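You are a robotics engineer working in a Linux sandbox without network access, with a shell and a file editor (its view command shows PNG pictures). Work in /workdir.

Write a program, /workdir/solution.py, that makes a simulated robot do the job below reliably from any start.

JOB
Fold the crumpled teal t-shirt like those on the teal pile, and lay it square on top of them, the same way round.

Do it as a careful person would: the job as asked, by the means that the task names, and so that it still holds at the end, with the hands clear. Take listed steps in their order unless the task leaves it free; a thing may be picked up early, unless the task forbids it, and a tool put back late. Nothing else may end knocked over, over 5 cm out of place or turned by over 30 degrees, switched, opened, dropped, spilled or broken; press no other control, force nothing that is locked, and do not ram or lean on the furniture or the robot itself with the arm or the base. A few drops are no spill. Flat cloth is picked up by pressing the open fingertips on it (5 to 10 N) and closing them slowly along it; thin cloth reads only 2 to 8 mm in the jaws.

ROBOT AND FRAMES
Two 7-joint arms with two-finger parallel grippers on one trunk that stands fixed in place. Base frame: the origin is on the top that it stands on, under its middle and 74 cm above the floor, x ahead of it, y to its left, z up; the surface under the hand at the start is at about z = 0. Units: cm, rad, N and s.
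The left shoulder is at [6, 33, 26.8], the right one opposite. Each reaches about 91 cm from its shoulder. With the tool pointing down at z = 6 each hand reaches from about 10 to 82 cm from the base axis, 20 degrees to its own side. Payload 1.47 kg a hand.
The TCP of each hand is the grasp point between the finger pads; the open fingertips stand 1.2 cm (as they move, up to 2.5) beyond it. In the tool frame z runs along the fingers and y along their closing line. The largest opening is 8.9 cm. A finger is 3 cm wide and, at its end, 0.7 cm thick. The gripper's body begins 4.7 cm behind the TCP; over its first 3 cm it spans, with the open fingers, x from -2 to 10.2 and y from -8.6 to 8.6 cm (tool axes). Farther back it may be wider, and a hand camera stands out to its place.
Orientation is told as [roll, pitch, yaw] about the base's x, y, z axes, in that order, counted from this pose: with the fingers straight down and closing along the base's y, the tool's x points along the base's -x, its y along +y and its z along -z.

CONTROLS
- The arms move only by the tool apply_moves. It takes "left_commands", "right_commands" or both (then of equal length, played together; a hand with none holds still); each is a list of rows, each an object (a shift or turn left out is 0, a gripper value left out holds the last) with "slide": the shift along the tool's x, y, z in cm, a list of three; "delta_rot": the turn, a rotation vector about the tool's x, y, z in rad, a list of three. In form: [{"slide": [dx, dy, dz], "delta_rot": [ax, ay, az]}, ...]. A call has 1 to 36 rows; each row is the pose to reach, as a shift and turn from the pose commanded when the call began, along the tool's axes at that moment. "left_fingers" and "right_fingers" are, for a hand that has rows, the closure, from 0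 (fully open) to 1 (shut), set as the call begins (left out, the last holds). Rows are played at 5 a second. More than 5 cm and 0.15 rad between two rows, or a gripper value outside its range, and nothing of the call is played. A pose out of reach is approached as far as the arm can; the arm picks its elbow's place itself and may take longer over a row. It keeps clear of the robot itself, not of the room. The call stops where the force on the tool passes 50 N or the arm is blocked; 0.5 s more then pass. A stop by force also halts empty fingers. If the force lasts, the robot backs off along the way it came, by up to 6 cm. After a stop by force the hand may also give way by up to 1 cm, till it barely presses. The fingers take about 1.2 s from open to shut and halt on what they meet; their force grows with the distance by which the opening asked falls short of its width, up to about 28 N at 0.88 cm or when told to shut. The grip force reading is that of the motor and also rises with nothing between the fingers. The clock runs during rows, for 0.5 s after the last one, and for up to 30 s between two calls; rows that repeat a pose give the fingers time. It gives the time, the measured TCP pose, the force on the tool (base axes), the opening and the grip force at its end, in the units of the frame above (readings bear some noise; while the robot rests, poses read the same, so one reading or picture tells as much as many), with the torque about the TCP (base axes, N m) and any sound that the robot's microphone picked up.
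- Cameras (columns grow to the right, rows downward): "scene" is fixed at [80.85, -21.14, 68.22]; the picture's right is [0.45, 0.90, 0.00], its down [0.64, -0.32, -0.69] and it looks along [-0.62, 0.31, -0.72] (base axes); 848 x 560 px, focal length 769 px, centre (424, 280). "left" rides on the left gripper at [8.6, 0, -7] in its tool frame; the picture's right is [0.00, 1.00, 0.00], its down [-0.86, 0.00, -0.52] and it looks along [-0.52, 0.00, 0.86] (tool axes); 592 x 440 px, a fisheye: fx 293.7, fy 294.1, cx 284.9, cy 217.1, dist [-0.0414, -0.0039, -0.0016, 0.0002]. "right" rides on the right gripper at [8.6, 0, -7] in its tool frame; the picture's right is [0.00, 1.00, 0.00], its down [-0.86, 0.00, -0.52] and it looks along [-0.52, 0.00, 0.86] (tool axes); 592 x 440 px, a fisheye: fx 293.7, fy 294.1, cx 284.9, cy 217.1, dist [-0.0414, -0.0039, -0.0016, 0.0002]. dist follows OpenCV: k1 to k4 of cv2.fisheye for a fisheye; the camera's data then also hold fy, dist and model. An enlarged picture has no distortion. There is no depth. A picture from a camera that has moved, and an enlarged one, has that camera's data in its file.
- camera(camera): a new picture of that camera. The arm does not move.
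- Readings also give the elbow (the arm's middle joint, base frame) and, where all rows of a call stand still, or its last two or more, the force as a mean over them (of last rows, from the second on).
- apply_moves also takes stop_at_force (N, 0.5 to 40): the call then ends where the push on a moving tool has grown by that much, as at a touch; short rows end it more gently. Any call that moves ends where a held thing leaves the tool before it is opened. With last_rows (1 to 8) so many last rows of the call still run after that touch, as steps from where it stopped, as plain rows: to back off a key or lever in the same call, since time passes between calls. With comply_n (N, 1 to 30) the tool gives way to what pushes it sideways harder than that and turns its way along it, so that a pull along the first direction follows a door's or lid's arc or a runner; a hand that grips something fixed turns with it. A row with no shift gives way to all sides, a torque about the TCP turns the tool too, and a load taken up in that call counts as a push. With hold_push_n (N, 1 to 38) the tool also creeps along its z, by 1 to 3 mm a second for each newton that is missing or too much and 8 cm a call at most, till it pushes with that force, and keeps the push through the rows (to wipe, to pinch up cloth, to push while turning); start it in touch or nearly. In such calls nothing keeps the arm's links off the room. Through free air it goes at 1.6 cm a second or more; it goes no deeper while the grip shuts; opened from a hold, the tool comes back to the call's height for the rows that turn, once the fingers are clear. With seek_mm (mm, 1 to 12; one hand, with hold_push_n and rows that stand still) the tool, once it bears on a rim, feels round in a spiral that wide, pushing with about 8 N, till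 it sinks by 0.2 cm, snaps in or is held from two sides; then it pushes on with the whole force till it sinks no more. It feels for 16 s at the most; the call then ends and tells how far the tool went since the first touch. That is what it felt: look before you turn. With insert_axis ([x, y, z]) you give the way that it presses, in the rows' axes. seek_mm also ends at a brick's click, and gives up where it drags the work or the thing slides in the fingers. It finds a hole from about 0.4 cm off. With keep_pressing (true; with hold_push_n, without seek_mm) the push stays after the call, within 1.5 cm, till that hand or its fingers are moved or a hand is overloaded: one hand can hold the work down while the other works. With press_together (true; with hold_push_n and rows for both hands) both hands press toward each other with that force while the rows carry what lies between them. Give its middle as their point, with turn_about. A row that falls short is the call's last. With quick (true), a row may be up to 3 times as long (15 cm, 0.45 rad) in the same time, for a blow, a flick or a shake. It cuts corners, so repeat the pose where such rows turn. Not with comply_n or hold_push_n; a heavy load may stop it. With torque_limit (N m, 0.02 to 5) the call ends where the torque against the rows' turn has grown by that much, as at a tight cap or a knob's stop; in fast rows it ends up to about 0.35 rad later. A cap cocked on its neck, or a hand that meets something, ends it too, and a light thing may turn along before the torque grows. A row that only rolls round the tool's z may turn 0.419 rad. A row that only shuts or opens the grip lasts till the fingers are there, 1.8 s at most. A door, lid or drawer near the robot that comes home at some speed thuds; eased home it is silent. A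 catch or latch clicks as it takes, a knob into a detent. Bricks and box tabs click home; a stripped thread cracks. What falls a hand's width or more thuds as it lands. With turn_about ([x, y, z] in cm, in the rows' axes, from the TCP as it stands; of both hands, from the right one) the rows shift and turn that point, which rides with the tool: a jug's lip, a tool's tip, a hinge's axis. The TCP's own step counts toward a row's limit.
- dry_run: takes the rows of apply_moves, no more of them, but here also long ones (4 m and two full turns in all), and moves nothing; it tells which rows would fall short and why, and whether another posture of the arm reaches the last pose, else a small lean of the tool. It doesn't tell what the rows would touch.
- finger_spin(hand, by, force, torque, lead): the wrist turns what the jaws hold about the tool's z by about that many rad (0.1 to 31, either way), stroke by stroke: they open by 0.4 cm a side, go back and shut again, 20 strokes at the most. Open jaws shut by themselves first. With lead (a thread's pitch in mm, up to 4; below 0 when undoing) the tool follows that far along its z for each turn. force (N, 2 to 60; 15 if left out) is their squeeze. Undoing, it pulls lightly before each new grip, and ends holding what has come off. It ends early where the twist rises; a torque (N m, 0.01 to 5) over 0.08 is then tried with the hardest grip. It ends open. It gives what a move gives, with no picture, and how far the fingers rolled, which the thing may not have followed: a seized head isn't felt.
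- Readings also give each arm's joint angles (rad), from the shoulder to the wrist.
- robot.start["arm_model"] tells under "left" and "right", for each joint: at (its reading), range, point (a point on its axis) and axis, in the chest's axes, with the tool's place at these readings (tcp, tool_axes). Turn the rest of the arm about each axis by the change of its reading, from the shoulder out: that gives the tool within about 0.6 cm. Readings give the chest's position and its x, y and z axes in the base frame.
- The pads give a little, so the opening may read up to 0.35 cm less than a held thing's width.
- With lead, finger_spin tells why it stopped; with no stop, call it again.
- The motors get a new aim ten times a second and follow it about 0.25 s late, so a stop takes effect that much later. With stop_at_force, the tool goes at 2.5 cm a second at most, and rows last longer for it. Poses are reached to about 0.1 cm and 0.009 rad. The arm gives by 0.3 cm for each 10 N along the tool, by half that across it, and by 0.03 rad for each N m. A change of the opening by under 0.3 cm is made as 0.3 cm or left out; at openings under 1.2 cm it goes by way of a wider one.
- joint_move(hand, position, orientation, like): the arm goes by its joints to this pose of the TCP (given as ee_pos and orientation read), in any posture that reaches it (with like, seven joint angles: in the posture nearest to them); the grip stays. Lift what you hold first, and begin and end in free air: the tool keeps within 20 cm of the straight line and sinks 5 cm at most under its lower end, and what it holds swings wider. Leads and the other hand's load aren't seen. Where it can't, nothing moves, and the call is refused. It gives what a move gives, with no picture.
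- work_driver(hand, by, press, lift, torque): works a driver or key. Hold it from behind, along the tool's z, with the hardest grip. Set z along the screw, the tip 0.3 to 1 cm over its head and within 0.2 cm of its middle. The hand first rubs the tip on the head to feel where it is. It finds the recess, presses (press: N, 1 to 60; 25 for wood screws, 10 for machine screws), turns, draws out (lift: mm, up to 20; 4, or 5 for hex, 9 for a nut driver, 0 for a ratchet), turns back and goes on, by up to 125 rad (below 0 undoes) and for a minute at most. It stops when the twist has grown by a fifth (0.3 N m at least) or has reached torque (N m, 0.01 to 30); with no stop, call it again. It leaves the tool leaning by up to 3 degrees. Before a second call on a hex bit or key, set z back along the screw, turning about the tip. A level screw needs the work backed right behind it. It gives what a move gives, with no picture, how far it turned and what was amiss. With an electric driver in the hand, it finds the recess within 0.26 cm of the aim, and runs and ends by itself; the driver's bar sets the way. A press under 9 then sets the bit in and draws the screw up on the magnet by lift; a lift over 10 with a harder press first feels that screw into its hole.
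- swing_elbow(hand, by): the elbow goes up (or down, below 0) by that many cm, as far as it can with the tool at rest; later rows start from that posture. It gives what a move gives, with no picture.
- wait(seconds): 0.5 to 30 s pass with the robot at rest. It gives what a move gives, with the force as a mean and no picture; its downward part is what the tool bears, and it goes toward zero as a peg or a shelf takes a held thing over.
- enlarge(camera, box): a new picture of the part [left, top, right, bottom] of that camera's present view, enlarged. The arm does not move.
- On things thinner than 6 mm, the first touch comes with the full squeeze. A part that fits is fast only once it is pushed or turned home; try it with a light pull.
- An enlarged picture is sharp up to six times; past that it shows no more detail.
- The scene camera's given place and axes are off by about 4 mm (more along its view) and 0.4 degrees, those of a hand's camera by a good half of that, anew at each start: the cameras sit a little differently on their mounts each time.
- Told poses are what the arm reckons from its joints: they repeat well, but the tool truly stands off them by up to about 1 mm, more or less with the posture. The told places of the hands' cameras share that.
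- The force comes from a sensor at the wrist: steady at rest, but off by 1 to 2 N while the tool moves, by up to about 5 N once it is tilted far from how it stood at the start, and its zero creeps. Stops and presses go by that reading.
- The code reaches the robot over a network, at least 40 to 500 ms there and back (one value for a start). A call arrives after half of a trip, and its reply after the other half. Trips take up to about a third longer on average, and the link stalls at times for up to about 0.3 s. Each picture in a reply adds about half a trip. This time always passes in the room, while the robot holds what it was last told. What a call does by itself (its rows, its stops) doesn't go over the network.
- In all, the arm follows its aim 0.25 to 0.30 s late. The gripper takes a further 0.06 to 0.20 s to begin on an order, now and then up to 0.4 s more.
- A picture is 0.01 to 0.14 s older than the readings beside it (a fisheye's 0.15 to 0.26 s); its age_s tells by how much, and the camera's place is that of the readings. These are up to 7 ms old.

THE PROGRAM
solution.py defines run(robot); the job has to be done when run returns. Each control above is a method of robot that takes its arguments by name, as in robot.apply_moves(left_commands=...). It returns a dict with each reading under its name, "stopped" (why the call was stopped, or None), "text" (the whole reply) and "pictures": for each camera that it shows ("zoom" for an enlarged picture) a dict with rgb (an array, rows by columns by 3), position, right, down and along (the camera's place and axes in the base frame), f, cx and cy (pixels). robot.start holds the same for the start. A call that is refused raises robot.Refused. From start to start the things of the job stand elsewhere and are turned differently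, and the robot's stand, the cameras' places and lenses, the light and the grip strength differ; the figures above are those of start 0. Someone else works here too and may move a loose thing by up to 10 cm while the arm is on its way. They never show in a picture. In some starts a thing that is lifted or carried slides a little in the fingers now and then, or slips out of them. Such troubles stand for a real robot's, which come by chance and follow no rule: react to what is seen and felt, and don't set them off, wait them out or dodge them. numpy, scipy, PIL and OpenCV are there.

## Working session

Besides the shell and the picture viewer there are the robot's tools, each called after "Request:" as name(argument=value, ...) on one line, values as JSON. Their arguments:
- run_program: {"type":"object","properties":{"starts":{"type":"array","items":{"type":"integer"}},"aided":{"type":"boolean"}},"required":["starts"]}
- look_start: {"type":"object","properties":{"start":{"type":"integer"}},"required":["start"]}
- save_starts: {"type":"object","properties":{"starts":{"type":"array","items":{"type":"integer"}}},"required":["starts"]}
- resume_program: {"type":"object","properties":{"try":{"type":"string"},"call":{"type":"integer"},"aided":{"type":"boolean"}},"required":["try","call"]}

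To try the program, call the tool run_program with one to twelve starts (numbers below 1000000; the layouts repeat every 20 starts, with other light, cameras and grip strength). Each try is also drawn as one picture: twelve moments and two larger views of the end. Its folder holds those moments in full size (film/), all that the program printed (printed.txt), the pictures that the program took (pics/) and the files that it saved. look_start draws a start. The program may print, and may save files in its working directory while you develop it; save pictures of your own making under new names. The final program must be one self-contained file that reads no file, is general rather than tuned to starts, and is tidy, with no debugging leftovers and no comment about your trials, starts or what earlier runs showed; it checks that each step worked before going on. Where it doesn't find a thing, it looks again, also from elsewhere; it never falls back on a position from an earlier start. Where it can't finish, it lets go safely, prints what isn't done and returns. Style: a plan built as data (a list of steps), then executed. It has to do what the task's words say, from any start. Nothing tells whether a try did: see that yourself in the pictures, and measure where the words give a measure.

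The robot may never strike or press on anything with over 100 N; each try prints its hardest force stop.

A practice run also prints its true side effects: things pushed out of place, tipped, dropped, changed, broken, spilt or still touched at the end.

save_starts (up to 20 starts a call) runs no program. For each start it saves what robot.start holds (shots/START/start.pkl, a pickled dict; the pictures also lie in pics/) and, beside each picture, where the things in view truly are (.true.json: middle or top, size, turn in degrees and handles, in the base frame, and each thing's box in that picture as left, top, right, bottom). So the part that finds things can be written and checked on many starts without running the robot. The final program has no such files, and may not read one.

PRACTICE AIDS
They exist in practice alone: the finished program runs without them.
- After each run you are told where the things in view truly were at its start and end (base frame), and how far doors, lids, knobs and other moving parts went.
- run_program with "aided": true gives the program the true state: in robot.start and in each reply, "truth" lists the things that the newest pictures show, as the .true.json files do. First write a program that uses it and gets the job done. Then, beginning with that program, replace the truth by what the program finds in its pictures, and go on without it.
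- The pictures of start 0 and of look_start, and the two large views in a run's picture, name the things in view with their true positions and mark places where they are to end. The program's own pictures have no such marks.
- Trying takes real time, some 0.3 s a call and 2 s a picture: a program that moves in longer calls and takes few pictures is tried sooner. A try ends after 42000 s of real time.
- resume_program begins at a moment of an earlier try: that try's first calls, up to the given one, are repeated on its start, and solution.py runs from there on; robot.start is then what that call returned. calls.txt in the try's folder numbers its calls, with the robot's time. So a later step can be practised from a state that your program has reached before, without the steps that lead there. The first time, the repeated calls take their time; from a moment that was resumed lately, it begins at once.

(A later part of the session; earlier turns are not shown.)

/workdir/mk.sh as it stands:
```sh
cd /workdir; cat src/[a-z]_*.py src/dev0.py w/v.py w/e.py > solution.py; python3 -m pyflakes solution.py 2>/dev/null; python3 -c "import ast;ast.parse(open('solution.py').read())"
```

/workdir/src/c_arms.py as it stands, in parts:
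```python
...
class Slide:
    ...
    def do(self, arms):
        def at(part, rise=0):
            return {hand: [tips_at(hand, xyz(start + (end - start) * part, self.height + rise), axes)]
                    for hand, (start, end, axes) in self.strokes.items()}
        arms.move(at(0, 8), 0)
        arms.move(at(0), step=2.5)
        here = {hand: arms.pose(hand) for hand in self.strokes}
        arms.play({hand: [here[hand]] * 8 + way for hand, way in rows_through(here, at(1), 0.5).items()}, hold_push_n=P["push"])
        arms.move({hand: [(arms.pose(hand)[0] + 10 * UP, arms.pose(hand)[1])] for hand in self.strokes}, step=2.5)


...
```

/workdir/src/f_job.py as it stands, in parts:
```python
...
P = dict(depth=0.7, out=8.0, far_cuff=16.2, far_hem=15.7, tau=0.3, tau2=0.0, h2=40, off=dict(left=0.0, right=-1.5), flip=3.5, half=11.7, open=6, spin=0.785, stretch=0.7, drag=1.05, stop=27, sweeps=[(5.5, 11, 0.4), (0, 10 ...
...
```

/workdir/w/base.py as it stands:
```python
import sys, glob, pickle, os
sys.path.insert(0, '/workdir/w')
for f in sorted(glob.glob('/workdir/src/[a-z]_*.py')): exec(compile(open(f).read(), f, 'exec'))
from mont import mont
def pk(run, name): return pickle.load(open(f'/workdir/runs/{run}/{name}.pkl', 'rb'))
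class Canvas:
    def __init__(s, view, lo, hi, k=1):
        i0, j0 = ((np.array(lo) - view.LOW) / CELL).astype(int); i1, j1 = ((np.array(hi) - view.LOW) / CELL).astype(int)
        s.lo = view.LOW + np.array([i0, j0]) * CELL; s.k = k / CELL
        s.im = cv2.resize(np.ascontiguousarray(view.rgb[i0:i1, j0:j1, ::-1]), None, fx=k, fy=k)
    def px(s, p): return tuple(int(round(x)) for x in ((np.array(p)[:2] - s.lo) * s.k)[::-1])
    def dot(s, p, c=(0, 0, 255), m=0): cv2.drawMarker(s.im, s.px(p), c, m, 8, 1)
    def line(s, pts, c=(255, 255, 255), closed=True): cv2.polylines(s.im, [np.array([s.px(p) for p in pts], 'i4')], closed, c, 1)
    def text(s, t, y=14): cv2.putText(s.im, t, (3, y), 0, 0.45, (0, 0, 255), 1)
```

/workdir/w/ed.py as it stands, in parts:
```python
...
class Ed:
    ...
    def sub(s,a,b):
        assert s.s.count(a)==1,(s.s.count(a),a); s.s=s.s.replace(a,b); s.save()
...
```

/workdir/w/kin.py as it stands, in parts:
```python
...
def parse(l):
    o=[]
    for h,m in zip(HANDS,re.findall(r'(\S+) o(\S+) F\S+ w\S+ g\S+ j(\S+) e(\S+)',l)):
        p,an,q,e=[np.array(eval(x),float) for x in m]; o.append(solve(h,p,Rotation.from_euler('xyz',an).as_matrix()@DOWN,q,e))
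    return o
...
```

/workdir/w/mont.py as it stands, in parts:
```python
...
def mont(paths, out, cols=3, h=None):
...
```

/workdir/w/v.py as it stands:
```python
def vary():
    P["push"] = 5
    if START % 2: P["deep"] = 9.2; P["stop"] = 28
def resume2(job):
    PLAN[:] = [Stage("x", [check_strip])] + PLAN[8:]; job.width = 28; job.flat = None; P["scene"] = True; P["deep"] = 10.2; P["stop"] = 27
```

```bash
cd /workdir && cat src/d_see.py src/e_read.py src/dev0.py
```

```text
# ------------------------------------------------------------------ pictures
CELL = 0.2                                     # cm per cell of a top view


def project(pic, points):
    """Pixel places of base-frame points; those out of view land far outside."""
    d = np.asarray(points, float) - pic["position"]
    x, y, z = d @ pic["right"], d @ pic["down"], d @ pic["along"]
    if pic.get("model") == "fisheye":
        r = np.hypot(x, y) + 1e-9
        angle = np.arctan2(r, z)
        scale, hidden = angle * np.polyval([*pic["dist"][::-1], 1], angle ** 2) / r, angle > 0.95
    else:
        scale, hidden = 1 / np.maximum(z, 1), z < 1
    u = pic["cx"] + pic["f"] * x * scale
    v = pic["cy"] + pic.get("fy", pic["f"]) * y * scale
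    return np.where(hidden, -1e4, u).astype("f4"), np.where(hidden, -1e4, v).astype("f4")


def free_of_hand(pic, shut=False):
    """The part of a hand camera's picture that its own gripper leaves free."""
    v, u = np.indices(pic["rgb"].shape[:2])
    across, down = abs(u - pic["cx"]) / pic["f"], (v - pic["cy"]) / pic["f"]
    finger = (across < 0.2) & (down > 0.05) if shut else (across > 0.28) & (down > 0.1 + np.maximum(across - 0.55, 0) * 1.7)
    return ~finger & (down < 0.52)


def cells(low, high, size):
    return np.dstack(np.meshgrid(np.arange(low[0], high[0], size), np.arange(low[1], high[1], size), indexing="ij"))


def at_height(xy, z):
    return np.concatenate([xy, np.full_like(xy[..., :1], z)], -1)


def colours(rgb):
    """Where a picture is teal, where it has the print's yellow, and its brightness."""
    r, g, b = np.moveaxis(np.log(cv2.GaussianBlur(rgb.astype("f4"), (0, 0), 0.7) + 6), 2, 0)
    return (g - r > 0.38) & (b - r > 0.22), np.minimum(r, g) - b > 0.7, g


class TopView:
    """Pictures laid on a level plane, each place taken from the camera most nearly above it."""
    LOW, HIGH = np.array([-20.0, -85.0]), np.array([115.0, 90.0])

    def __init__(self, pics, z, shut=False):
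        self.xy = cells(self.LOW, self.HIGH, CELL)
        slant = np.full(self.xy.shape[:2], np.inf)
        self.rgb = np.zeros(slant.shape + (3,), "u1")
        for pic in pics:
            u, v = project(pic, at_height(self.xy, z))
            off = np.linalg.norm(self.xy - pic["position"][:2], axis=2) / (pic["position"][2] - z)
            better = (cv2.remap(free_of_hand(pic, shut).astype("u1"), u, v, cv2.INTER_NEAREST) > 0) & (off < slant)
            slant[better] = off[better]
            self.rgb[better] = cv2.remap(pic["rgb"], u, v, cv2.INTER_CUBIC, borderMode=cv2.BORDER_REPLICATE)[better]
        self.seen = np.isfinite(slant)
        self.teal, self.yellow, _ = colours(self.rgb)

    def blobs(self, pile=None):
        """The teal things in view, largest first, leaving out the pile if it is given."""
        teal = self.teal & ~pile.covers(self.xy, 2.5) if pile else self.teal
        near_teal = cv2.morphologyEx(teal.astype("u1"), cv2.MORPH_CLOSE, disc(4)) > 0
        cloth = teal | (near_teal & cv2.dilate(self.yellow.astype("u1"), disc(0.8)).astype(bool))
        cloth = cv2.morphologyEx(cloth.astype("u1"), cv2.MORPH_OPEN, disc(0.2))
        cloth = cv2.morphologyEx(cloth, cv2.MORPH_CLOSE, disc(0.6))
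        contours, _ = cv2.findContours(cloth, cv2.RETR_EXTERNAL, cv2.CHAIN_APPROX_NONE)
        found = [Blob(self, contour) for contour in contours if cv2.contourArea(contour) * CELL ** 2 > 120]
        return sorted(found, key=lambda blob: -blob.area)

    def label(self, near, forward):
        """The frame of the oblong print near a place, with u across it."""
        yellow = self.yellow & (np.linalg.norm(self.xy - near, axis=2) < 15)
        points = self.xy[cv2.morphologyEx(yellow.astype("u1"), cv2.MORPH_CLOSE, disc(1)) > 0]
        if len(points) * CELL ** 2 < 20:
            raise Trouble("the print does not show")
        across = np.linalg.eigh(np.cov(points.T))[1][:, 0]
        return Frame(points.mean(0), across * np.sign(across @ forward))


def disc(radius):
    return cv2.getStructuringElement(cv2.MORPH_ELLIPSE, (2 * round(radius / CELL) + 1,) * 2)


class Blob:
    """One teal thing in a top view."""

    def __init__(self, view, contour):
        self.contour = contour
        self.mask = cv2.drawContours(np.zeros(view.seen.shape, "u1"), [contour], 0, 1, cv2.FILLED)
        self.outline = view.LOW + contour[:, 0, ::-1] * CELL
        self.points = view.xy[self.mask > 0]
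        self.core = view.xy[cv2.erode(self.mask, disc(1.8)) > 0]
        self.print = view.xy[(self.mask > 0) & view.yellow]
        self.middle = self.points.mean(0)
        self.area = len(self.points) * CELL ** 2
        self.print_area = len(self.print) * CELL ** 2
        self.whole = view.seen[cv2.dilate(self.mask, disc(0.6)) > 0].all()
        self.box = cv2.boxPoints(cv2.minAreaRect(self.outline.astype("f4"))).astype(float)
        self.fill = self.area / np.prod(np.linalg.norm(self.box[1:3] - self.box[:2], axis=1))

    def still_in(self, pic):
        """Whether a new picture shows no bare table where this lay."""
        teal, yellow, bright = colours(pic["rgb"])
        if not teal.any():
            return False
        bare = ~teal & ~yellow & (bright > np.median(bright[teal]))
        bare = cv2.erode(bare.astype("u1"), np.ones((5, 5))) & free_of_hand(pic)
        u, v = project(pic, at_height(self.core, 0.5))
        close = np.linalg.norm(self.core - pic["position"][:2], axis=1) < 22
        return CELL ** 2 * (close & (map_coordinates(bare, [v, u], order=0) > 0)).sum() < 15

    def notches(self):
        """The outline's bays, deepest first, as (depth, shore from rim to rim)."""
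        hull = np.sort(cv2.convexHull(self.contour, returnPoints=False)[:, 0])
        bays = []
        for i, j in zip(hull, np.roll(hull, -1)):
            shore = np.roll(self.outline, -i, 0)[:(j - i) % len(self.outline) + 1]
            if np.linalg.norm(shore[-1] - shore[0]) > 1:
                depth = abs((shore - shore[0]) @ left_of(unit(shore[-1] - shore[0])))
                bays.append((depth.max(), shore))
        return sorted(bays, key=lambda bay: -bay[0])


def relief(pics, middle, half, blur):
    """Heights around a place from the parallax between pictures: (places, heights)."""
    size, levels = 0.125, np.arange(-1, 13, 0.2)
    xy = cells(middle - half, middle + half, size)

    def smooth(image, cm):
        return cv2.GaussianBlur(image, (0, 0), cm / size)

    greys = [cv2.GaussianBlur(np.log(pic["rgb"].astype("f4").sum(2) + 20), (0, 0), 1) for pic in pics]
    match = []
    for z in levels:
        laid = [cv2.remap(grey, *project(pic, at_height(xy, z)), cv2.INTER_LINEAR) for pic, grey in zip(pics, greys)]
        laid = [image - smooth(image, 0.5) for image in laid]
        laid = [image / np.sqrt(smooth(image ** 2, 0.5) + 1e-5) for image in laid]
        match.append(smooth(sum(a * b for i, a in enumerate(laid) for b in laid[:i]), blur))
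    return xy, cv2.medianBlur(levels[np.argmax(match, 0)].astype("f4"), 5)


# ------------------------------------------------------------------ shapes
@dataclass
class Pile:
    frame: Frame                               # at its middle; u runs from the collar to the fold
    length: float
    width: float
    top: float
    label: Frame = None                        # the print on top

    @classmethod
    def of(cls, blob, top):
        short, long = sorted(np.diff(blob.box[:3], axis=0), key=np.linalg.norm)
        middle = blob.box.mean(0)
        u = unit(long) * np.copysign(1, (blob.middle - middle) @ long)      # the collar's end is the emptier one
        return cls(Frame(middle, u), np.linalg.norm(long), np.linalg.norm(short), top)

    def covers(self, xy, margin):
        return (abs(self.frame.local(xy)) < np.array([self.length, self.width]) / 2 + margin).all(-1)


class Heap:
    """The crumpled shirt: its axis from the collar's end, the hem corner, and roughly the cuff."""

    def __init__(self, blob):
        depth, shore = blob.notches()[0]
        if depth < 2.5 or not blob.print_area:
            raise Trouble("no hem corner shows on the heap")
        axis = np.linalg.eigh(np.cov(blob.points.T))[1][:, 1]
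        self.axis = axis * np.sign((blob.middle - blob.print.mean(0)) @ axis)
        if shore[0] @ self.axis > shore[-1] @ self.axis:
            shore = shore[::-1]
        across = left_of(self.axis)
        self.inward = across * np.sign((blob.middle - shore[-1]) @ across)
        tongue = shore[np.linalg.norm(shore - shore[-1], axis=1) < 6]
        tip = tongue[np.argmax(tongue @ (-self.axis - 0.7 * self.inward))]
        self.hem = tip + 0.7 * self.axis
        self.cuff = self.hem - 0.9 * self.axis + 10.6 * self.inward


def sleeve_crest(pics, near):
    """The steep edge of the sleeve that lies on the heap: (place, uphill direction, height)."""
    xy, heights = relief(pics, near, 6, 0.35)
    size = xy[1, 0, 0] - xy[0, 0, 0]
    slope = np.dstack(np.gradient(cv2.GaussianBlur(heights, (0, 0), 0.5 / size)))
    uphill = unit(slope[np.linalg.norm(xy - near, axis=2) < 2.5].mean(0))
    steps = np.arange(-3, 4, 0.1)
    band = near + steps[:, None, None] * uphill + np.linspace(-1.5, 1.5, 7)[:, None] * left_of(uphill)
    profile = np.median(map_coordinates(heights, np.moveaxis((band - xy[0, 0]) / size, 2, 0), order=1), 1)
    rise = profile[10:] - profile[:-10]
    foot = np.argmax(rise[:-10])
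    if rise[foot] < 1:
        raise Trouble("no sleeve shows on the heap")
    return near + steps[foot + 5] * uphill, uphill, profile[foot:foot + 20].max()


class Flat:
    """The edges of the spread or folded shirt, in a frame that runs along its far side."""

    def __init__(self, blob, bench):
        self.blob = blob
        self.set_frame(bench)
        along = np.arange(self.end + 4, self.top - 7)
        if len(along) < 8:
            raise Trouble("the shirt is bunched up")
        slope, offset = np.polyfit(along, [self.sides(b)[1] for b in along], 1)
        self.set_frame(Frame(bench.place(offset + slope * self.top, self.top), unit(bench.u - slope * bench.v)))
        self.length = self.top - self.end

    def set_frame(self, frame):
        self.frame, self.points = frame, frame.local(self.blob.points)
        self.end, self.top = np.percentile(self.points[:, 1], 1), self.points[:, 1].max()

    def extent(self, axis, at):
        line = self.points[abs(self.points[:, 1 - axis] - at) < 0.5, axis]
        if not len(line):
            raise Trouble("the shirt is out of shape")
        return line.min(), line.max()

    def sides(self, b):
        return self.extent(0, b)

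    def ends(self, a):
        return self.extent(1, a)

    def sticking_out(self, side):
        """A place to pinch what sticks out beyond the near side in the collar's half, or None."""
        out = self.points[(self.points[:, 0] < side - 1.2) & (self.points[:, 1] > self.top - 33)]
        if len(out) * CELL ** 2 < 3:
            return None
        tip = out[:, 0].min()
        return np.array([tip + 0.8, np.median(out[out[:, 0] < tip + 2.5, 1])])

    def collar(self):
        return neck_of(self.blob, self.frame)


def neck_of(blob, frame):
    """Where across a frame the dip of the neck lies, or None."""
    top = frame.local(blob.outline)[:, 1].max()
    for depth, shore in blob.notches():
        rims = frame.local(shore[[0, -1]])
        if 1 < depth < 3.2 and rims[:, 1].min() > top - 2.8 and 13.8 < np.ptp(rims[:, 0]) < 17.5:
            return rims[:, 0].mean()
    return None


# ---- development harness
import os, re, time, builtins, json
START = int((re.findall(r"start(\d+)", os.getcwd()) or [0])[0])
_log = open("log.txt", "a")
def print(*a, **k):
    builtins.print(*a, file=_log); _log.flush()
class Spy:
    def __init__(s, r): s.r = r; s.start = r.start; s.Refused = r.Refused; s.t0 = time.time(); s.n = 0; s.truth = {}; s.note(r.start)
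    def note(s, l):
        for t in l.get("truth") or []: s.truth.setdefault(t["name"], {}); s.truth[t["name"]][t["centre"][2] > 2.5 if "folded" in t["name"] else 0] = t
    def __getattr__(s, name):
        def call(**k):
            l = getattr(s.r, name)(**k); s.n += 1; s.note(l)
            if name in ("apply_moves", "joint_move", "wait", "swing_elbow"):
                extra = [x for x in l["text"].split("\n") if not x.startswith(("t:", "left_", "right_", "chest", "left joints", "right joints"))]
                f = lambda v, n=1: ",".join(f"{x:.{n}f}" for x in v)
                print(f"#{s.n} t={l['t']:.0f} {name[:5]}", " | ".join(
                    f"{f(l[h+'_ee_pos'])} o{f(l[h+'_orientation'],2)} F{f(l[h+'_ft_force'])} w{l[h+'_gripper_width']} g{l[h+'_grip_force']:.0f} j{f(l[h+'_joint angles'])} e{f(l[h+'_elbow'],0)}" for h in HANDS), *[e[:260] for e in extra])
            return l
        return call
def truth(robot, tag=""):
    t = robot.truth.get("teal t-shirt", {}).get(0); p = robot.truth.get("folded teal t-shirt", {}).get(True)
    if t: print("   TRUTH", tag, t["own_corners"], "neck", t["neck"], "open", t["lies_open"], "top", t["top_z"], "pile", p and (p["centre"], p["yaw"]), "box", t["corners"], t["centre"])
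def save_pics(name, pics):
    import pickle; pickle.dump(pics, open(name + ".pkl", "wb"))
```

```bash
cd /workdir && sh mk.sh && python3 -c "import ast;ast.parse(open('solution.py').read())" && grep -n "^#9[2-6] \|^==" runs/052_start199/log.txt | cut -c1-150 | tail -22
```

```text
47:== take_far_side
57:== lay_again
61:== check_laid
65:== fold_near_side
74:== check_strip
78:== fold_sleeve
80:== check_sleeve
84:== fold_sleeve
92:== check_sleeve
96:== bring_hem_nearer
102:#92 t=148 apply 29.0,-9.5,4.8 o-0.00,-0.00,1.58 F0.1,-0.1,1.0 w0.35 g28 j0.8,0.3,0.3,2.2,-0.2,0.6,-0.3 e16,22,53 | 55.4,-9.3,4.8 o0.00,0.00,-1.56 
103:#93 t=150 apply 29.0,-9.5,4.8 o-0.00,-0.00,1.58 F-0.3,0.2,0.6 w3.04 g0 j0.8,0.3,0.3,2.2,-0.2,0.6,-0.3 e16,22,53 | 55.4,-9.4,4.8 o0.00,0.00,-1.56 F
104:#94 t=151 apply 28.9,-9.4,16.8 o-0.00,-0.00,1.58 F-0.1,0.3,0.0 w3.04 g0 j0.7,0.1,0.4,2.1,-0.1,0.9,-0.4 e11,26,55 | 55.3,-9.3,16.7 o0.00,0.00,-1.56
105:== check_strip
106:#95 t=154 apply 41.7,21.5,38.0 o0.00,0.35,1.57 F0.5,-1.5,0.6 w8.89 g0 j0.4,-0.4,-0.3,2.0,0.2,1.4,-1.4 e0,37,56 | 41.8,-35.9,38.1 o-0.00,0.35,-1.57
109:== fold_up_hem
121:== lift_packet
129:== lay_down_packet
140:== see_packet
147:== draw_shoulders
148:== see_packet
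154:== check_square
```

Request:
resume_program(try="052_start199", call=94, aided=true)

```text
start 199: the program ran to its end; ended at 251 s after 69 calls; force stops 0; side effects: none; picture: runs/053_start199/film.png
truly, at the start (base frame, cm): teal t-shirt middle [41.6, 6.7, 2.0], its own corners (two of the hem, then the upper outer ends) [[54.1, 11.0, 0.2], [49.4, 13.2, 0.2], [49.5, 9.9, 0.5], [44.1, 13.3, 6.8]], the middle of its top edge [42.7, -18.1, 0.8], 26% lying open
truly, at the end (base frame, cm): teal t-shirt middle [44.7, 50.6, 5.2], its own corners (two of the hem, then the upper outer ends) [[30.1, 40.7, 4.1], [32.0, 56.8, 5.2], [45.7, 49.3, 4.4], [40.0, 52.1, 4.9]], the middle of its top edge [26.3, 51.9, 4.1], 29% lying open; folded teal t-shirt middle [42.0, 49.9, 2.9], turned 91.0 degrees; folded teal t-shirt middle [41.4, 50.7, 0.9], turned 89.0 degrees
```

```bash
cd /workdir && sed -n '/== lift_packet/,$p' runs/053_start199/log.txt | sed -E 's/ j[-0-9.,]+ e[-0-9.,]+//g' | cut -c1-230; ls runs/053_start199/pics | tr '\n' ' '
```

```text
== lift_packet
pins {'left': array([31.3 , 15.51]), 'right': array([54.7 , 15.89])} seams {'left': array([31.16, 24.  ]), 'right': array([54.58, 23.41])} jaw 8.9
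#20 t=185 apply 31.2,16.2,4.2 o-0.18,-0.00,-3.13 F-0.3,0.9,0.1 w2.2 g0 | 54.6,16.6,4.1 o-0.17,0.03,-2.92 F0.0,-0.5,0.2 w2.24 g0
#21 t=186 apply 31.2,17.3,4.1 o-0.18,-0.00,-3.13 F-0.2,0.9,0.3 w4.48 g0 | 54.7,17.7,4.1 o-0.18,0.03,-2.92 F-0.1,0.0,0.1 w4.44 g0
#22 t=188 apply 31.3,18.5,3.7 o-0.18,-0.00,-3.13 F-0.3,0.9,0.4 w6.68 g0 | 54.7,18.8,3.7 o-0.18,0.03,-2.93 F-0.1,-0.3,0.2 w6.65 g0
#23 t=189 apply 31.2,19.7,3.0 o-0.18,-0.00,-3.12 F0.0,0.8,1.1 w8.89 g0 | 54.7,20.2,3.0 o-0.17,0.04,-2.93 F-0.3,-0.2,0.3 w8.89 g0
#24 t=191 apply 31.3,20.1,1.8 o0.09,0.01,-3.12 F0.6,-0.1,4.0 w8.93 g1 | 54.4,20.4,1.9 o0.10,0.18,-2.92 F-0.8,-1.0,1.8 w8.89 g0
#25 t=194 apply 31.5,16.0,3.2 o0.11,0.00,-3.13 F1.4,-1.5,7.6 w0.8 g23 | 54.2,16.5,3.4 o0.11,0.18,-2.92 F-1.1,-1.4,4.2 w0.8 g25
#26 t=195 apply 31.5,16.0,3.2 o0.11,0.00,-3.13 F0.9,-1.7,8.2 w0.8 g22 | 54.2,16.5,3.4 o0.11,0.18,-2.92 F-1.4,-1.3,4.4 w0.8 g25
   TRUTH peek [[51.1, 14.6, 3.5], [35.7, 15.9, 3.6], [44.2, 9.3, 1.9], [37.1, 11.6, 0.5]] neck [41.2, 18.2, 0.8] open 0.25 top 5.5 pile ([42.0, 49.9, 2.9], 91.0) box [[27.7, -10.4, 1.7], [56.6, -8.4, 1.3], [57.6, 16.0, 1.1], [32.5
#30 t=202 apply 41.8,58.6,39.3 o-0.19,-0.01,1.58 F-0.6,-1.7,-0.8 w0.73 g20 | 41.2,34.0,38.7 o-0.54,-0.36,1.83 F-0.5,-0.5,-0.6 w0.73 g23
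== lay_down_packet
#31 t=205 apply 50.7,61.5,35.7 o-0.40,0.00,1.57 F-1.2,-2.5,-0.9 w0.73 g20 | 49.8,36.7,33.9 o-1.32,-0.59,2.02 F-1.2,-2.7,-0.1 w0.73 g23
#32 t=206 apply 60.3,61.4,26.8 o-0.41,-0.00,1.57 F-1.2,-2.2,-0.2 w0.73 g19 | 59.1,36.7,25.2 o-1.33,-0.59,2.03 F-1.0,-2.5,0.4 w0.73 g23
   TRUTH peek [[57.2, 39.5, 25.8], [59.0, 56.7, 25.0], [58.3, 49.0, 9.9], [61.8, 51.1, 16.7]] neck [62.3, 50.6, 25.3] open 0.1 top 27.5 pile ([42.0, 49.9, 2.9], 91.0) box [[59.8, 63.1, 24.2], [59.3, 34.7, 24.3], [67.3, 35.0, 1.2],
#36 t=211 apply 32.2,61.6,8.8 o-0.35,0.00,1.56 F0.2,-1.0,0.1 w0.73 g21 | 32.2,37.8,8.6 o-0.42,-0.04,1.75 F0.1,-0.8,0.7 w0.73 g22
   TRUTH peek [[31.1, 39.6, 7.6], [31.9, 57.0, 6.2], [45.6, 49.3, 4.4], [40.0, 52.0, 4.9]] neck [34.9, 51.4, 7.1] open 0.25 top 9.6 pile ([42.0, 49.9, 2.9], 91.0) box [[32.3, 63.6, 5.9], [32.6, 35.5, 8.9], [57.9, 36.7, 7.1], [60.3
#40 t=213 apply 32.2,61.6,8.7 o-0.35,0.00,1.57 F-0.7,0.0,-0.5 w4.51 g0 | 32.2,37.8,8.5 o-0.42,-0.04,1.75 F-0.7,-1.6,0.0 w4.51 g0
#41 t=216 apply 30.8,61.6,20.5 o-0.34,0.00,1.57 F-0.8,0.1,-0.5 w4.51 g0 | 30.6,37.3,20.2 o-0.42,-0.04,1.75 F-1.0,-1.5,0.1 w4.51 g0
   TRUTH peek [[30.1, 40.6, 4.1], [32.0, 56.4, 5.6], [45.7, 49.3, 4.4], [40.0, 52.1, 4.9]] neck [26.5, 51.9, 4.3] open 0.28 top 7.8 pile ([42.0, 49.9, 2.9], 91.0) box [[26.9, 62.5, 5.4], [27.7, 37.2, 5.6], [57.9, 36.7, 7.1], [60.3
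   TRUTH  [[30.1, 40.6, 4.1], [32.0, 56.4, 5.6], [45.7, 49.3, 4.4], [40.0, 52.1, 4.9]] neck [26.5, 51.9, 4.3] open 0.28 top 7.8 pile ([42.0, 49.9, 2.9], 91.0) box [[26.9, 62.5, 5.4], [27.7, 37.2, 5.6], [57.9, 36.7, 7.1], [60.3, 66
== smooth_shoulders
#45 t=219 apply 39.1,60.8,8.9 o0.15,0.00,1.57 F0.4,0.5,0.5 w1.33 g0 | 39.4,37.5,9.1 o0.15,-0.63,1.76 F0.3,-0.8,0.0 w1.33 g0
#46 t=222 apply 38.9,60.8,7.6 o0.14,0.00,1.57 F0.7,0.4,2.4 w1.36 g0 | 39.0,38.4,7.7 o0.15,-0.63,1.76 F1.0,-1.9,2.5 w1.33 g0
#47 t=224 apply 37.9,60.8,7.6 o0.12,0.00,1.57 F-0.1,0.5,2.3 w3.33 g0 | 37.9,38.2,7.8 o0.12,-0.63,1.77 F0.6,-1.7,2.4 w3.33 g0
#48 t=225 apply 36.7,60.8,7.5 o0.07,0.00,1.57 F0.2,0.7,2.0 w5.32 g0 | 36.8,38.1,7.6 o0.07,-0.63,1.77 F0.0,-1.3,1.9 w5.32 g0
#49 t=227 apply 35.8,60.8,7.0 o0.06,-0.00,1.57 F-0.3,0.9,1.7 w7.07 g0 | 35.7,38.1,7.3 o0.06,-0.63,1.77 F-0.1,-1.1,1.6 w7.1 g0
#50 t=228 apply 34.8,60.8,6.4 o0.04,0.00,1.57 F1.1,0.3,1.6 w8.89 g0 | 34.7,38.3,6.7 o0.04,-0.63,1.77 F-0.1,-1.6,2.0 w8.89 g0
#51 t=230 apply 34.8,60.8,14.3 o0.04,0.00,1.57 F-0.2,0.2,0.0 w8.89 g0 | 34.8,38.3,14.8 o0.05,-0.63,1.77 F0.2,-1.3,0.2 w8.89 g0
   TRUTH peek [[30.2, 40.6, 4.1], [31.9, 56.6, 5.5], [45.7, 49.3, 4.4], [40.0, 52.1, 4.9]] neck [26.5, 52.0, 4.1] open 0.29 top 7.8 pile ([42.0, 49.9, 2.9], 91.0) box [[26.2, 62.5, 4.1], [27.8, 37.3, 4.0], [58.0, 37.0, 5.8], [60.2
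#55 t=233 apply 33.6,59.8,8.8 o0.15,-0.00,1.57 F0.1,0.3,0.7 w1.29 g0 | 33.8,38.7,9.1 o0.15,-0.51,1.76 F0.3,-0.4,0.0 w1.36 g0
#56 t=236 apply 33.5,59.8,7.7 o0.15,-0.00,1.57 F0.7,0.2,2.2 w1.29 g0 | 33.5,39.4,8.0 o0.15,-0.51,1.77 F1.1,-2.2,3.6 w1.36 g0
#57 t=237 apply 32.3,59.8,7.7 o0.12,0.00,1.57 F-0.2,0.0,1.9 w3.29 g0 | 32.4,39.1,8.0 o0.12,-0.51,1.77 F1.1,-1.9,3.6 w3.25 g0
#58 t=239 apply 31.1,59.8,7.4 o0.06,0.00,1.57 F-0.8,0.2,1.2 w5.28 g0 | 31.1,39.1,7.7 o0.06,-0.51,1.77 F-0.3,-0.7,2.6 w5.25 g0
#59 t=240 apply 30.1,59.8,7.0 o0.02,0.00,1.57 F-0.7,0.3,1.2 w7.07 g0 | 30.1,39.1,7.2 o0.03,-0.51,1.77 F-0.3,-0.9,2.7 w7.07 g0
#60 t=242 apply 29.2,59.8,6.3 o0.01,0.00,1.57 F-0.7,0.2,1.0 w8.89 g0 | 29.1,39.2,6.6 o0.01,-0.51,1.77 F-0.8,-0.2,2.4 w8.93 g0
#61 t=243 apply 29.2,59.8,14.3 o0.01,0.00,1.57 F-0.2,0.3,0.0 w8.89 g0 | 29.2,39.3,14.5 o0.01,-0.51,1.77 F0.0,-0.8,0.1 w8.89 g0
   TRUTH peek [[30.1, 40.7, 4.1], [32.0, 56.8, 5.2], [45.7, 49.3, 4.4], [40.0, 52.1, 4.9]] neck [26.3, 51.9, 4.1] open 0.29 top 7.8 pile ([42.0, 49.9, 2.9], 91.0) box [[26.2, 62.8, 3.8], [27.9, 37.3, 4.0], [57.9, 37.0, 5.9], [60.1
== see_packet
#65 t=246 apply 29.2,59.8,14.2 o0.01,0.00,1.57 F-0.1,0.2,0.0 w8.89 g0 | 38.5,6.0,30.0 o-0.00,-0.00,1.77 F-0.2,-0.1,-0.1 w8.89 g0
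#66 t=248 apply 37.5,59.5,38.0 o0.00,0.35,1.58 F0.4,-1.1,0.5 w8.89 g0 | 38.5,5.9,30.1 o-0.00,-0.00,1.77 F-0.2,0.0,0.1 w8.89 g0
#68 t=250 apply 47.5,59.5,38.0 o-0.00,0.35,1.57 F0.4,-1.5,0.4 w8.89 g0 | 38.5,5.9,30.1 o-0.00,-0.00,1.77 F-0.1,-0.1,0.0 w8.89 g0
label [-1.19  1.88] 1.0
   TRUTH packet [[30.1, 40.7, 4.1], [32.0, 56.8, 5.2], [45.7, 49.3, 4.4], [40.0, 52.1, 4.9]] neck [26.3, 51.9, 4.1] open 0.29 top 7.8 pile ([42.0, 49.9, 2.9], 91.0) box [[26.2, 62.8, 3.8], [27.9, 37.3, 4.0], [57.9, 37.0, 5.9], [60
   TRUTH  [[30.1, 40.7, 4.1], [32.0, 56.8, 5.2], [45.7, 49.3, 4.4], [40.0, 52.1, 4.9]] neck [26.3, 51.9, 4.1] open 0.29 top 7.8 pile ([42.0, 49.9, 2.9], 91.0) box [[26.2, 62.8, 3.8], [27.9, 37.3, 4.0], [57.9, 37.0, 5.9], [60.1, 66
end Pile(frame=Frame(origin=array([43.08, 50.75]), u=array([1.  , 0.02])), length=36.346122412554884, width=29.589097130635484, top=6.4, label=Frame(origin=array([41.65, 51.64]), u=array([1.  , 0.02])))
119_left.json 119_left.png 120_right.json 120_right.png 122_left.json 122_left.png 124_left.json 124_left.png 130_left.json 130_left.png 131_right.json 131_right.png 136_left.json 136_left.png 137_right.json 137_right.png 138_scene.json 138_scene.png 147_left.json 147_left.png 148_right.json 148_right.png 149_scene.json 149_scene.png 154_left.json 154_left.png 155_right.json 155_right.png 156_scene.json 156_scene.png 158_left.json 158_left.png 159_right.json 159_right.png 160_scene.json 160_scene.png 163_left.json 163_left.png 164_right.json 164_right.png 165_scene.json 165_scene.png 174_left.json 174_left.png 175_right.json 175_right.png 176_scene.json 176_scene.png 185_left.json 185_left.png 186_right.json 186_right.png 187_scene.json 187_scene.png 190_left.json 190_left.png 192_left.json 192_left.png 
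```

```bash
cd /workdir && cat w/mont.py w/fin.py w/pk.py w/tr.py
```

```text
import sys, cv2, numpy as np
def mont(paths, out, cols=3, h=None):
    ims = [cv2.imread(p) if isinstance(p, str) else p for p in paths]
    h = h or min(592, max(i.shape[0] for i in ims))
    o = []
    for p, i in zip(paths, ims):
        i = cv2.resize(i, (int(i.shape[1]*h/i.shape[0]), h), interpolation=cv2.INTER_AREA)
        if isinstance(p, str): cv2.putText(i, p.split('/')[-1][:-4], (4, 16), 0, 0.55, (0, 0, 255), 2)
        o.append(i)
    rows = [np.hstack(o[k:k+cols]) for k in range(0, len(o), cols)]
    W = max(r.shape[1] for r in rows)
    cv2.imwrite(out, np.vstack([np.pad(r, ((0, 0), (0, W-r.shape[1]), (0, 0))) for r in rows]), [cv2.IMWRITE_JPEG_QUALITY, 88])
if __name__ == '__main__':
    mont(sys.argv[3:], '/workdir/w/o.jpg', int(sys.argv[1]), int(sys.argv[2]))
"""fin.py runs...: final pile, ortho-rectified by its own relief, pile box (true centre) and +-2.5 box; prints edges"""
exec(open('/workdir/w/base.py').read())
from vis import load
import re
ims=[]
for r in sys.argv[1:]:
    log=open(f'{r}/log.txt').read()
    if '\nend ' not in log: print(r,'no end'); continue
    ps=pickle.load(open(sorted(glob.glob(f'{r}/pile*.pkl'))[int(os.environ.get('K',-1))],'rb')) if glob.glob(f'{r}/pile*.pkl') else [load(f) for f in sorted(glob.glob(f'{r}/pics/*_left.png'))[-2:]]
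    t=re.findall(r'TRUTH.* neck (\[.*?\]) open \S+ top (\S+) pile \((\[.*?\]), (\S+)\)',log)
    if t: neck,top,c,yaw=map(eval,t[-1]); c=np.array(c[:2]); a=np.radians(yaw-90)
    else:
        m=re.findall(r'\npile .*?origin=array\((\[.*?\])\), u=array\((\[.*?\])\)','\n'+log)[0]; c,u=np.array(eval(m[0])),eval(m[1]); a=heading(u); neck=None; top=0
    F=Frame(c,np.array([np.cos(a),np.sin(a)]))
    g=cells((-23,-19),(23,19),0.125); xy=c+g[...,:1]*F.u+g[...,1:]*F.v
    hxy,h=relief(ps,c,24,0.8)
    H=map_coordinates(h,np.moveaxis((xy-hxy[0,0])/0.125,2,0),order=0,mode='nearest')
    Z=np.interp(g[...,0],[-17,-10,0,17],[4.6,5.5,5.8,6.0])
    w=np.clip((g[...,0]+3)/6,0,1)[...,None]
    L=[cv2.remap(p['rgb'],*project(p,np.dstack([xy,Z])),cv2.INTER_CUBIC) for p in ps]
    im=np.where(g[...,:1]<0,L[0],L[-1]); teal,yel,_=colours(im)
    m=cv2.morphologyEx((teal|yel).astype('u1'),cv2.MORPH_CLOSE,np.ones((7,7)))>0; m=cv2.morphologyEx(m.astype('u1'),cv2.MORPH_OPEN,np.ones((3,3)))>0
    p=g[m]; lo,hi=p.min(0),p.max(0); core=cv2.erode(m.astype('u1'),np.ones((49,49)))>0
    print(r[5:],'u %.1f..%.1f (%.1f) v %.1f..%.1f (%.1f) fill %.2f'%(lo[0],hi[0],hi[0]-lo[0],lo[1],hi[1],hi[1]-lo[1],m.sum()*0.125**2/np.prod(hi-lo)),'h',np.percentile(H[core],[10,50,90]).round(1),'top',top,'neck',neck and F.local(np.array(neck[:2])).round(1))
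    im=np.ascontiguousarray(np.clip(im*(np.array([65,145,130])/np.median(im[teal],0)),0,255).astype('u1')[...,::-1])
    for e,col in ((0,(255,255,255)),(2.5,(0,0,255))):
        cv2.rectangle(im,(int((19-14-e)*8),int((23-17.2-e)*8)),(int((19+14+e)*8),int((23+17.8+e)*8)),col,1)
    cv2.putText(im,r[5:],(4,14),0,0.5,(0,0,255),1); ims.append(im)
mont(ims,'/workdir/w/o.jpg',6,300)
"""pk.py runs: per peek from fold_up_hem on: far R/L of the box (u,v), relative to the pile"""
import re,sys,numpy as np
for r in sys.argv[1:]:
    log=open(f'{r}/log.txt').read()
    if '== lay_down' not in log: continue
    c=np.array(eval(re.findall(r'pile \((\[.*?\])',log)[-1]))[:2]; o=r[-3:]
    seg=log[log.index('== lay_down'):]
    for m in re.finditer(r'TRUTH (peek|packet) (\[\[.*?\]\]) neck (\[.*?\]) .*? box (\[\[.*?\]\])',seg):
        own,n,b=[np.array(eval(x))[...,:2]-c for x in m.groups()[1:]]; far=b[np.argsort(b[:,0])[2:]]; far=far[np.argsort(far[:,1])]
        o+=' | f %.0f,%.0f v%.1f h %.0f,%.0f n %.1f'%(*far[:,0],far[:,1].mean(),*own[:2,0],n[0])
    print(o)
"""tr.py TAG runs: truth of the shirt relative to the pile"""
import re,sys,numpy as np
A=[]
for r in sys.argv[2:]:
    log=open(f'{r}/log.txt').read()
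    t=re.findall(r'TRUTH %s ?(\[\[.*?\]\]) neck (\[.*?\]) open \S+ top (\S+) pile \((\[.*?\]), (\S+)\) box (\[\[.*?\]\]) (\[.*\])'%sys.argv[1],log)
    if not t or '\nend' not in log: continue
    own,neck,top,c,yaw,box,cen=map(eval,t[-1]); a=np.radians(yaw-90); R=np.array([[np.cos(a),-np.sin(a)],[np.sin(a),np.cos(a)]])
    L=lambda p:(np.array(p)[...,:2]-c[:2])@R
    b=L(box); far=b[b[:,0]>0]; far=far[np.argsort(far[:,1])]; near=b[b[:,0]<0]; near=near[np.argsort(near[:,1])]; n=L(neck)
    seg=log[log.index('== fold_up_hem'):log.index('== lay_down')]; ws=[x for x in re.findall(r' w([\d.]+) g\d+.*?\| .*? w([\d.]+) g',seg) if float(x[0])<2 and float(x[1])<2]
    k=[i for i,x in enumerate(ws) if float(x[0])>0.55][0]
    print(r[-3:],'neck',n.round(1),'shoulders R,L',*near.round(1),'fold R,L',*far.round(1),'L %.1f'%(far[:,0].mean()-n[0]+2.2),'top',top,'hem',*ws[k-1],'end',*ws[-1])
    A.append([*n,*near.ravel(),*far.ravel(),far[:,0].mean()-n[0]+2.2])
print('median',np.median(A,0).round(1)); print('sd',np.std(A,0).round(1))
```

```bash
cd /workdir && python3 w/fin.py runs/053_start199; cat > w/crop.py <<'E'
import sys,cv2,numpy as np
sys.path.insert(0,'/workdir/w')
from mont import mont
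r=sys.argv[1]; box=list(map(int,sys.argv[2].split(',')))
ims=[]
for n in sys.argv[3:]:
    im=cv2.imread(f'/workdir/runs/{r}/pics/{n}.png')
    if 'scene' in n: im=im[box[1]:box[3],box[0]:box[2]]
    ims.append(cv2.resize(im,None,fx=440/im.shape[0],fy=440/im.shape[0],interpolation=cv2.INTER_CUBIC))
mont(ims,'/workdir/w/o.jpg',3,380)
E
python3 w/crop.py 053_start199 560,60,848,300 165_scene 176_scene 187_scene 163_left 190_left 192_left
```

```text
053_start199 u -17.4..19.2 (36.6) v -14.2..15.6 (29.9) fill 0.87 h [5.2 6.2 7.2] top 7.8 neck [-15.7   2.3]
```

View /workdir/w/o.jpg

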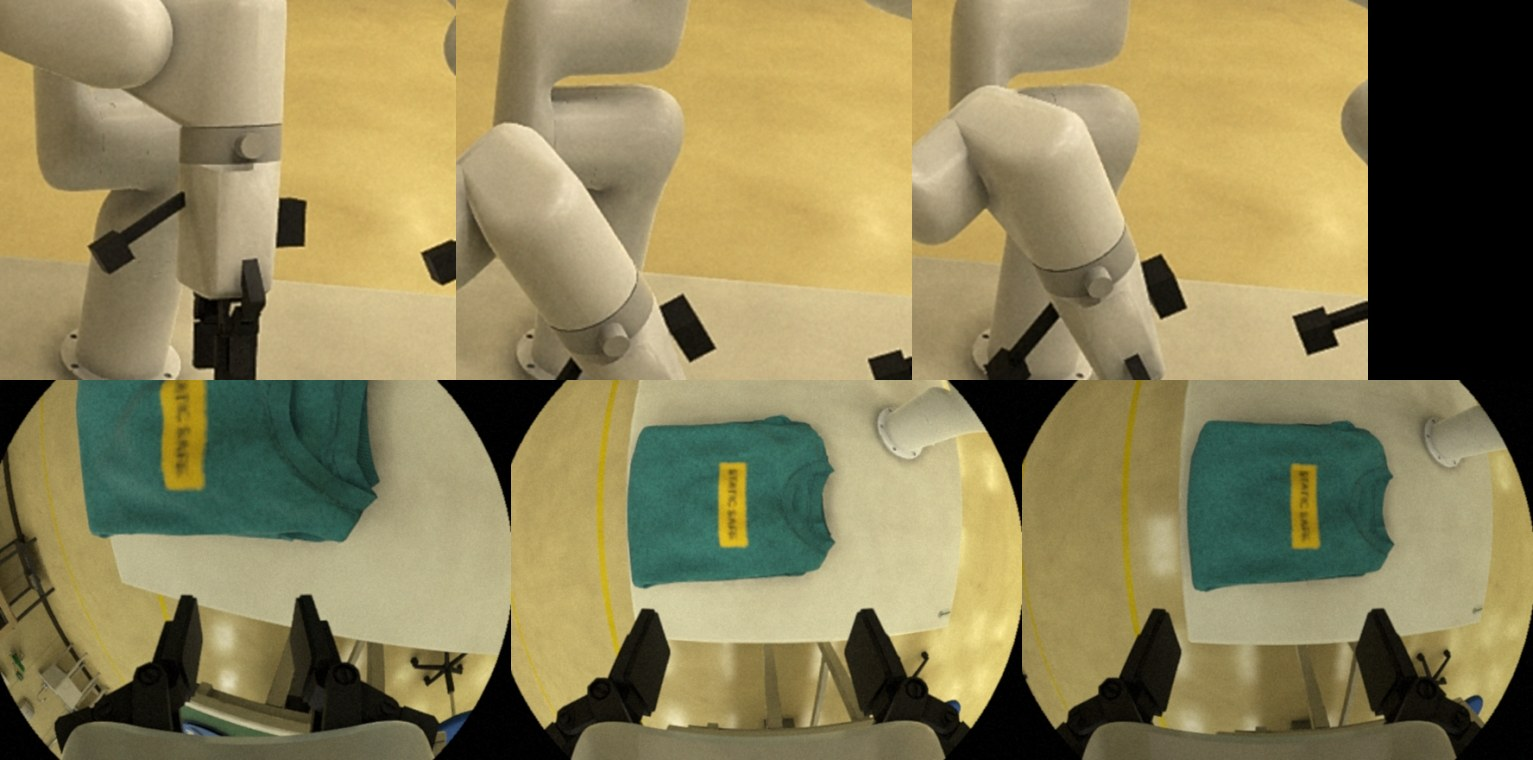

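```bash
cd /workdir/w && cat > x.py <<'E'
from ed import Ed
e=Ed('c_arms.py')
e.sub('''at(1), 0.5).items()}, hold_push_n=P["push"])''','''at(1), 0.5).items()}, hold_push_n=3)''')
E
python3 x.py; cat ed.py; cd ..; grep -n "hold_push_n" src/*.py | cut -c1-160; sh mk.sh
```

```text
import re
class Ed:
    def __init__(s,p): s.p='/workdir/src/'+p; s.s=open(s.p).read()
    def sub(s,a,b):
        assert s.s.count(a)==1,(s.s.count(a),a); s.s=s.s.replace(a,b); s.save()
    def func(s,name,new):
        m=re.search(r'^(def|class) %s\b.*?\n\n\n'%name,s.s,re.S|re.M); s.s=s.s[:m.start()]+(new.strip('\n')+'\n\n\n' if new else '')+s.s[m.end():]; s.save()
    def save(s): open(s.p,'w').write(s.s)
src/c_arms.py:233:        arms.play({hand: [arms.pose(hand)] * 12 for hand in poses}, hold_push_n=P["push"])
src/c_arms.py:260:        arms.play({hand: [here[hand]] * 8 + way for hand, way in rows_through(here, at(1), 0.5).items()}, hold_push_n=3)
```

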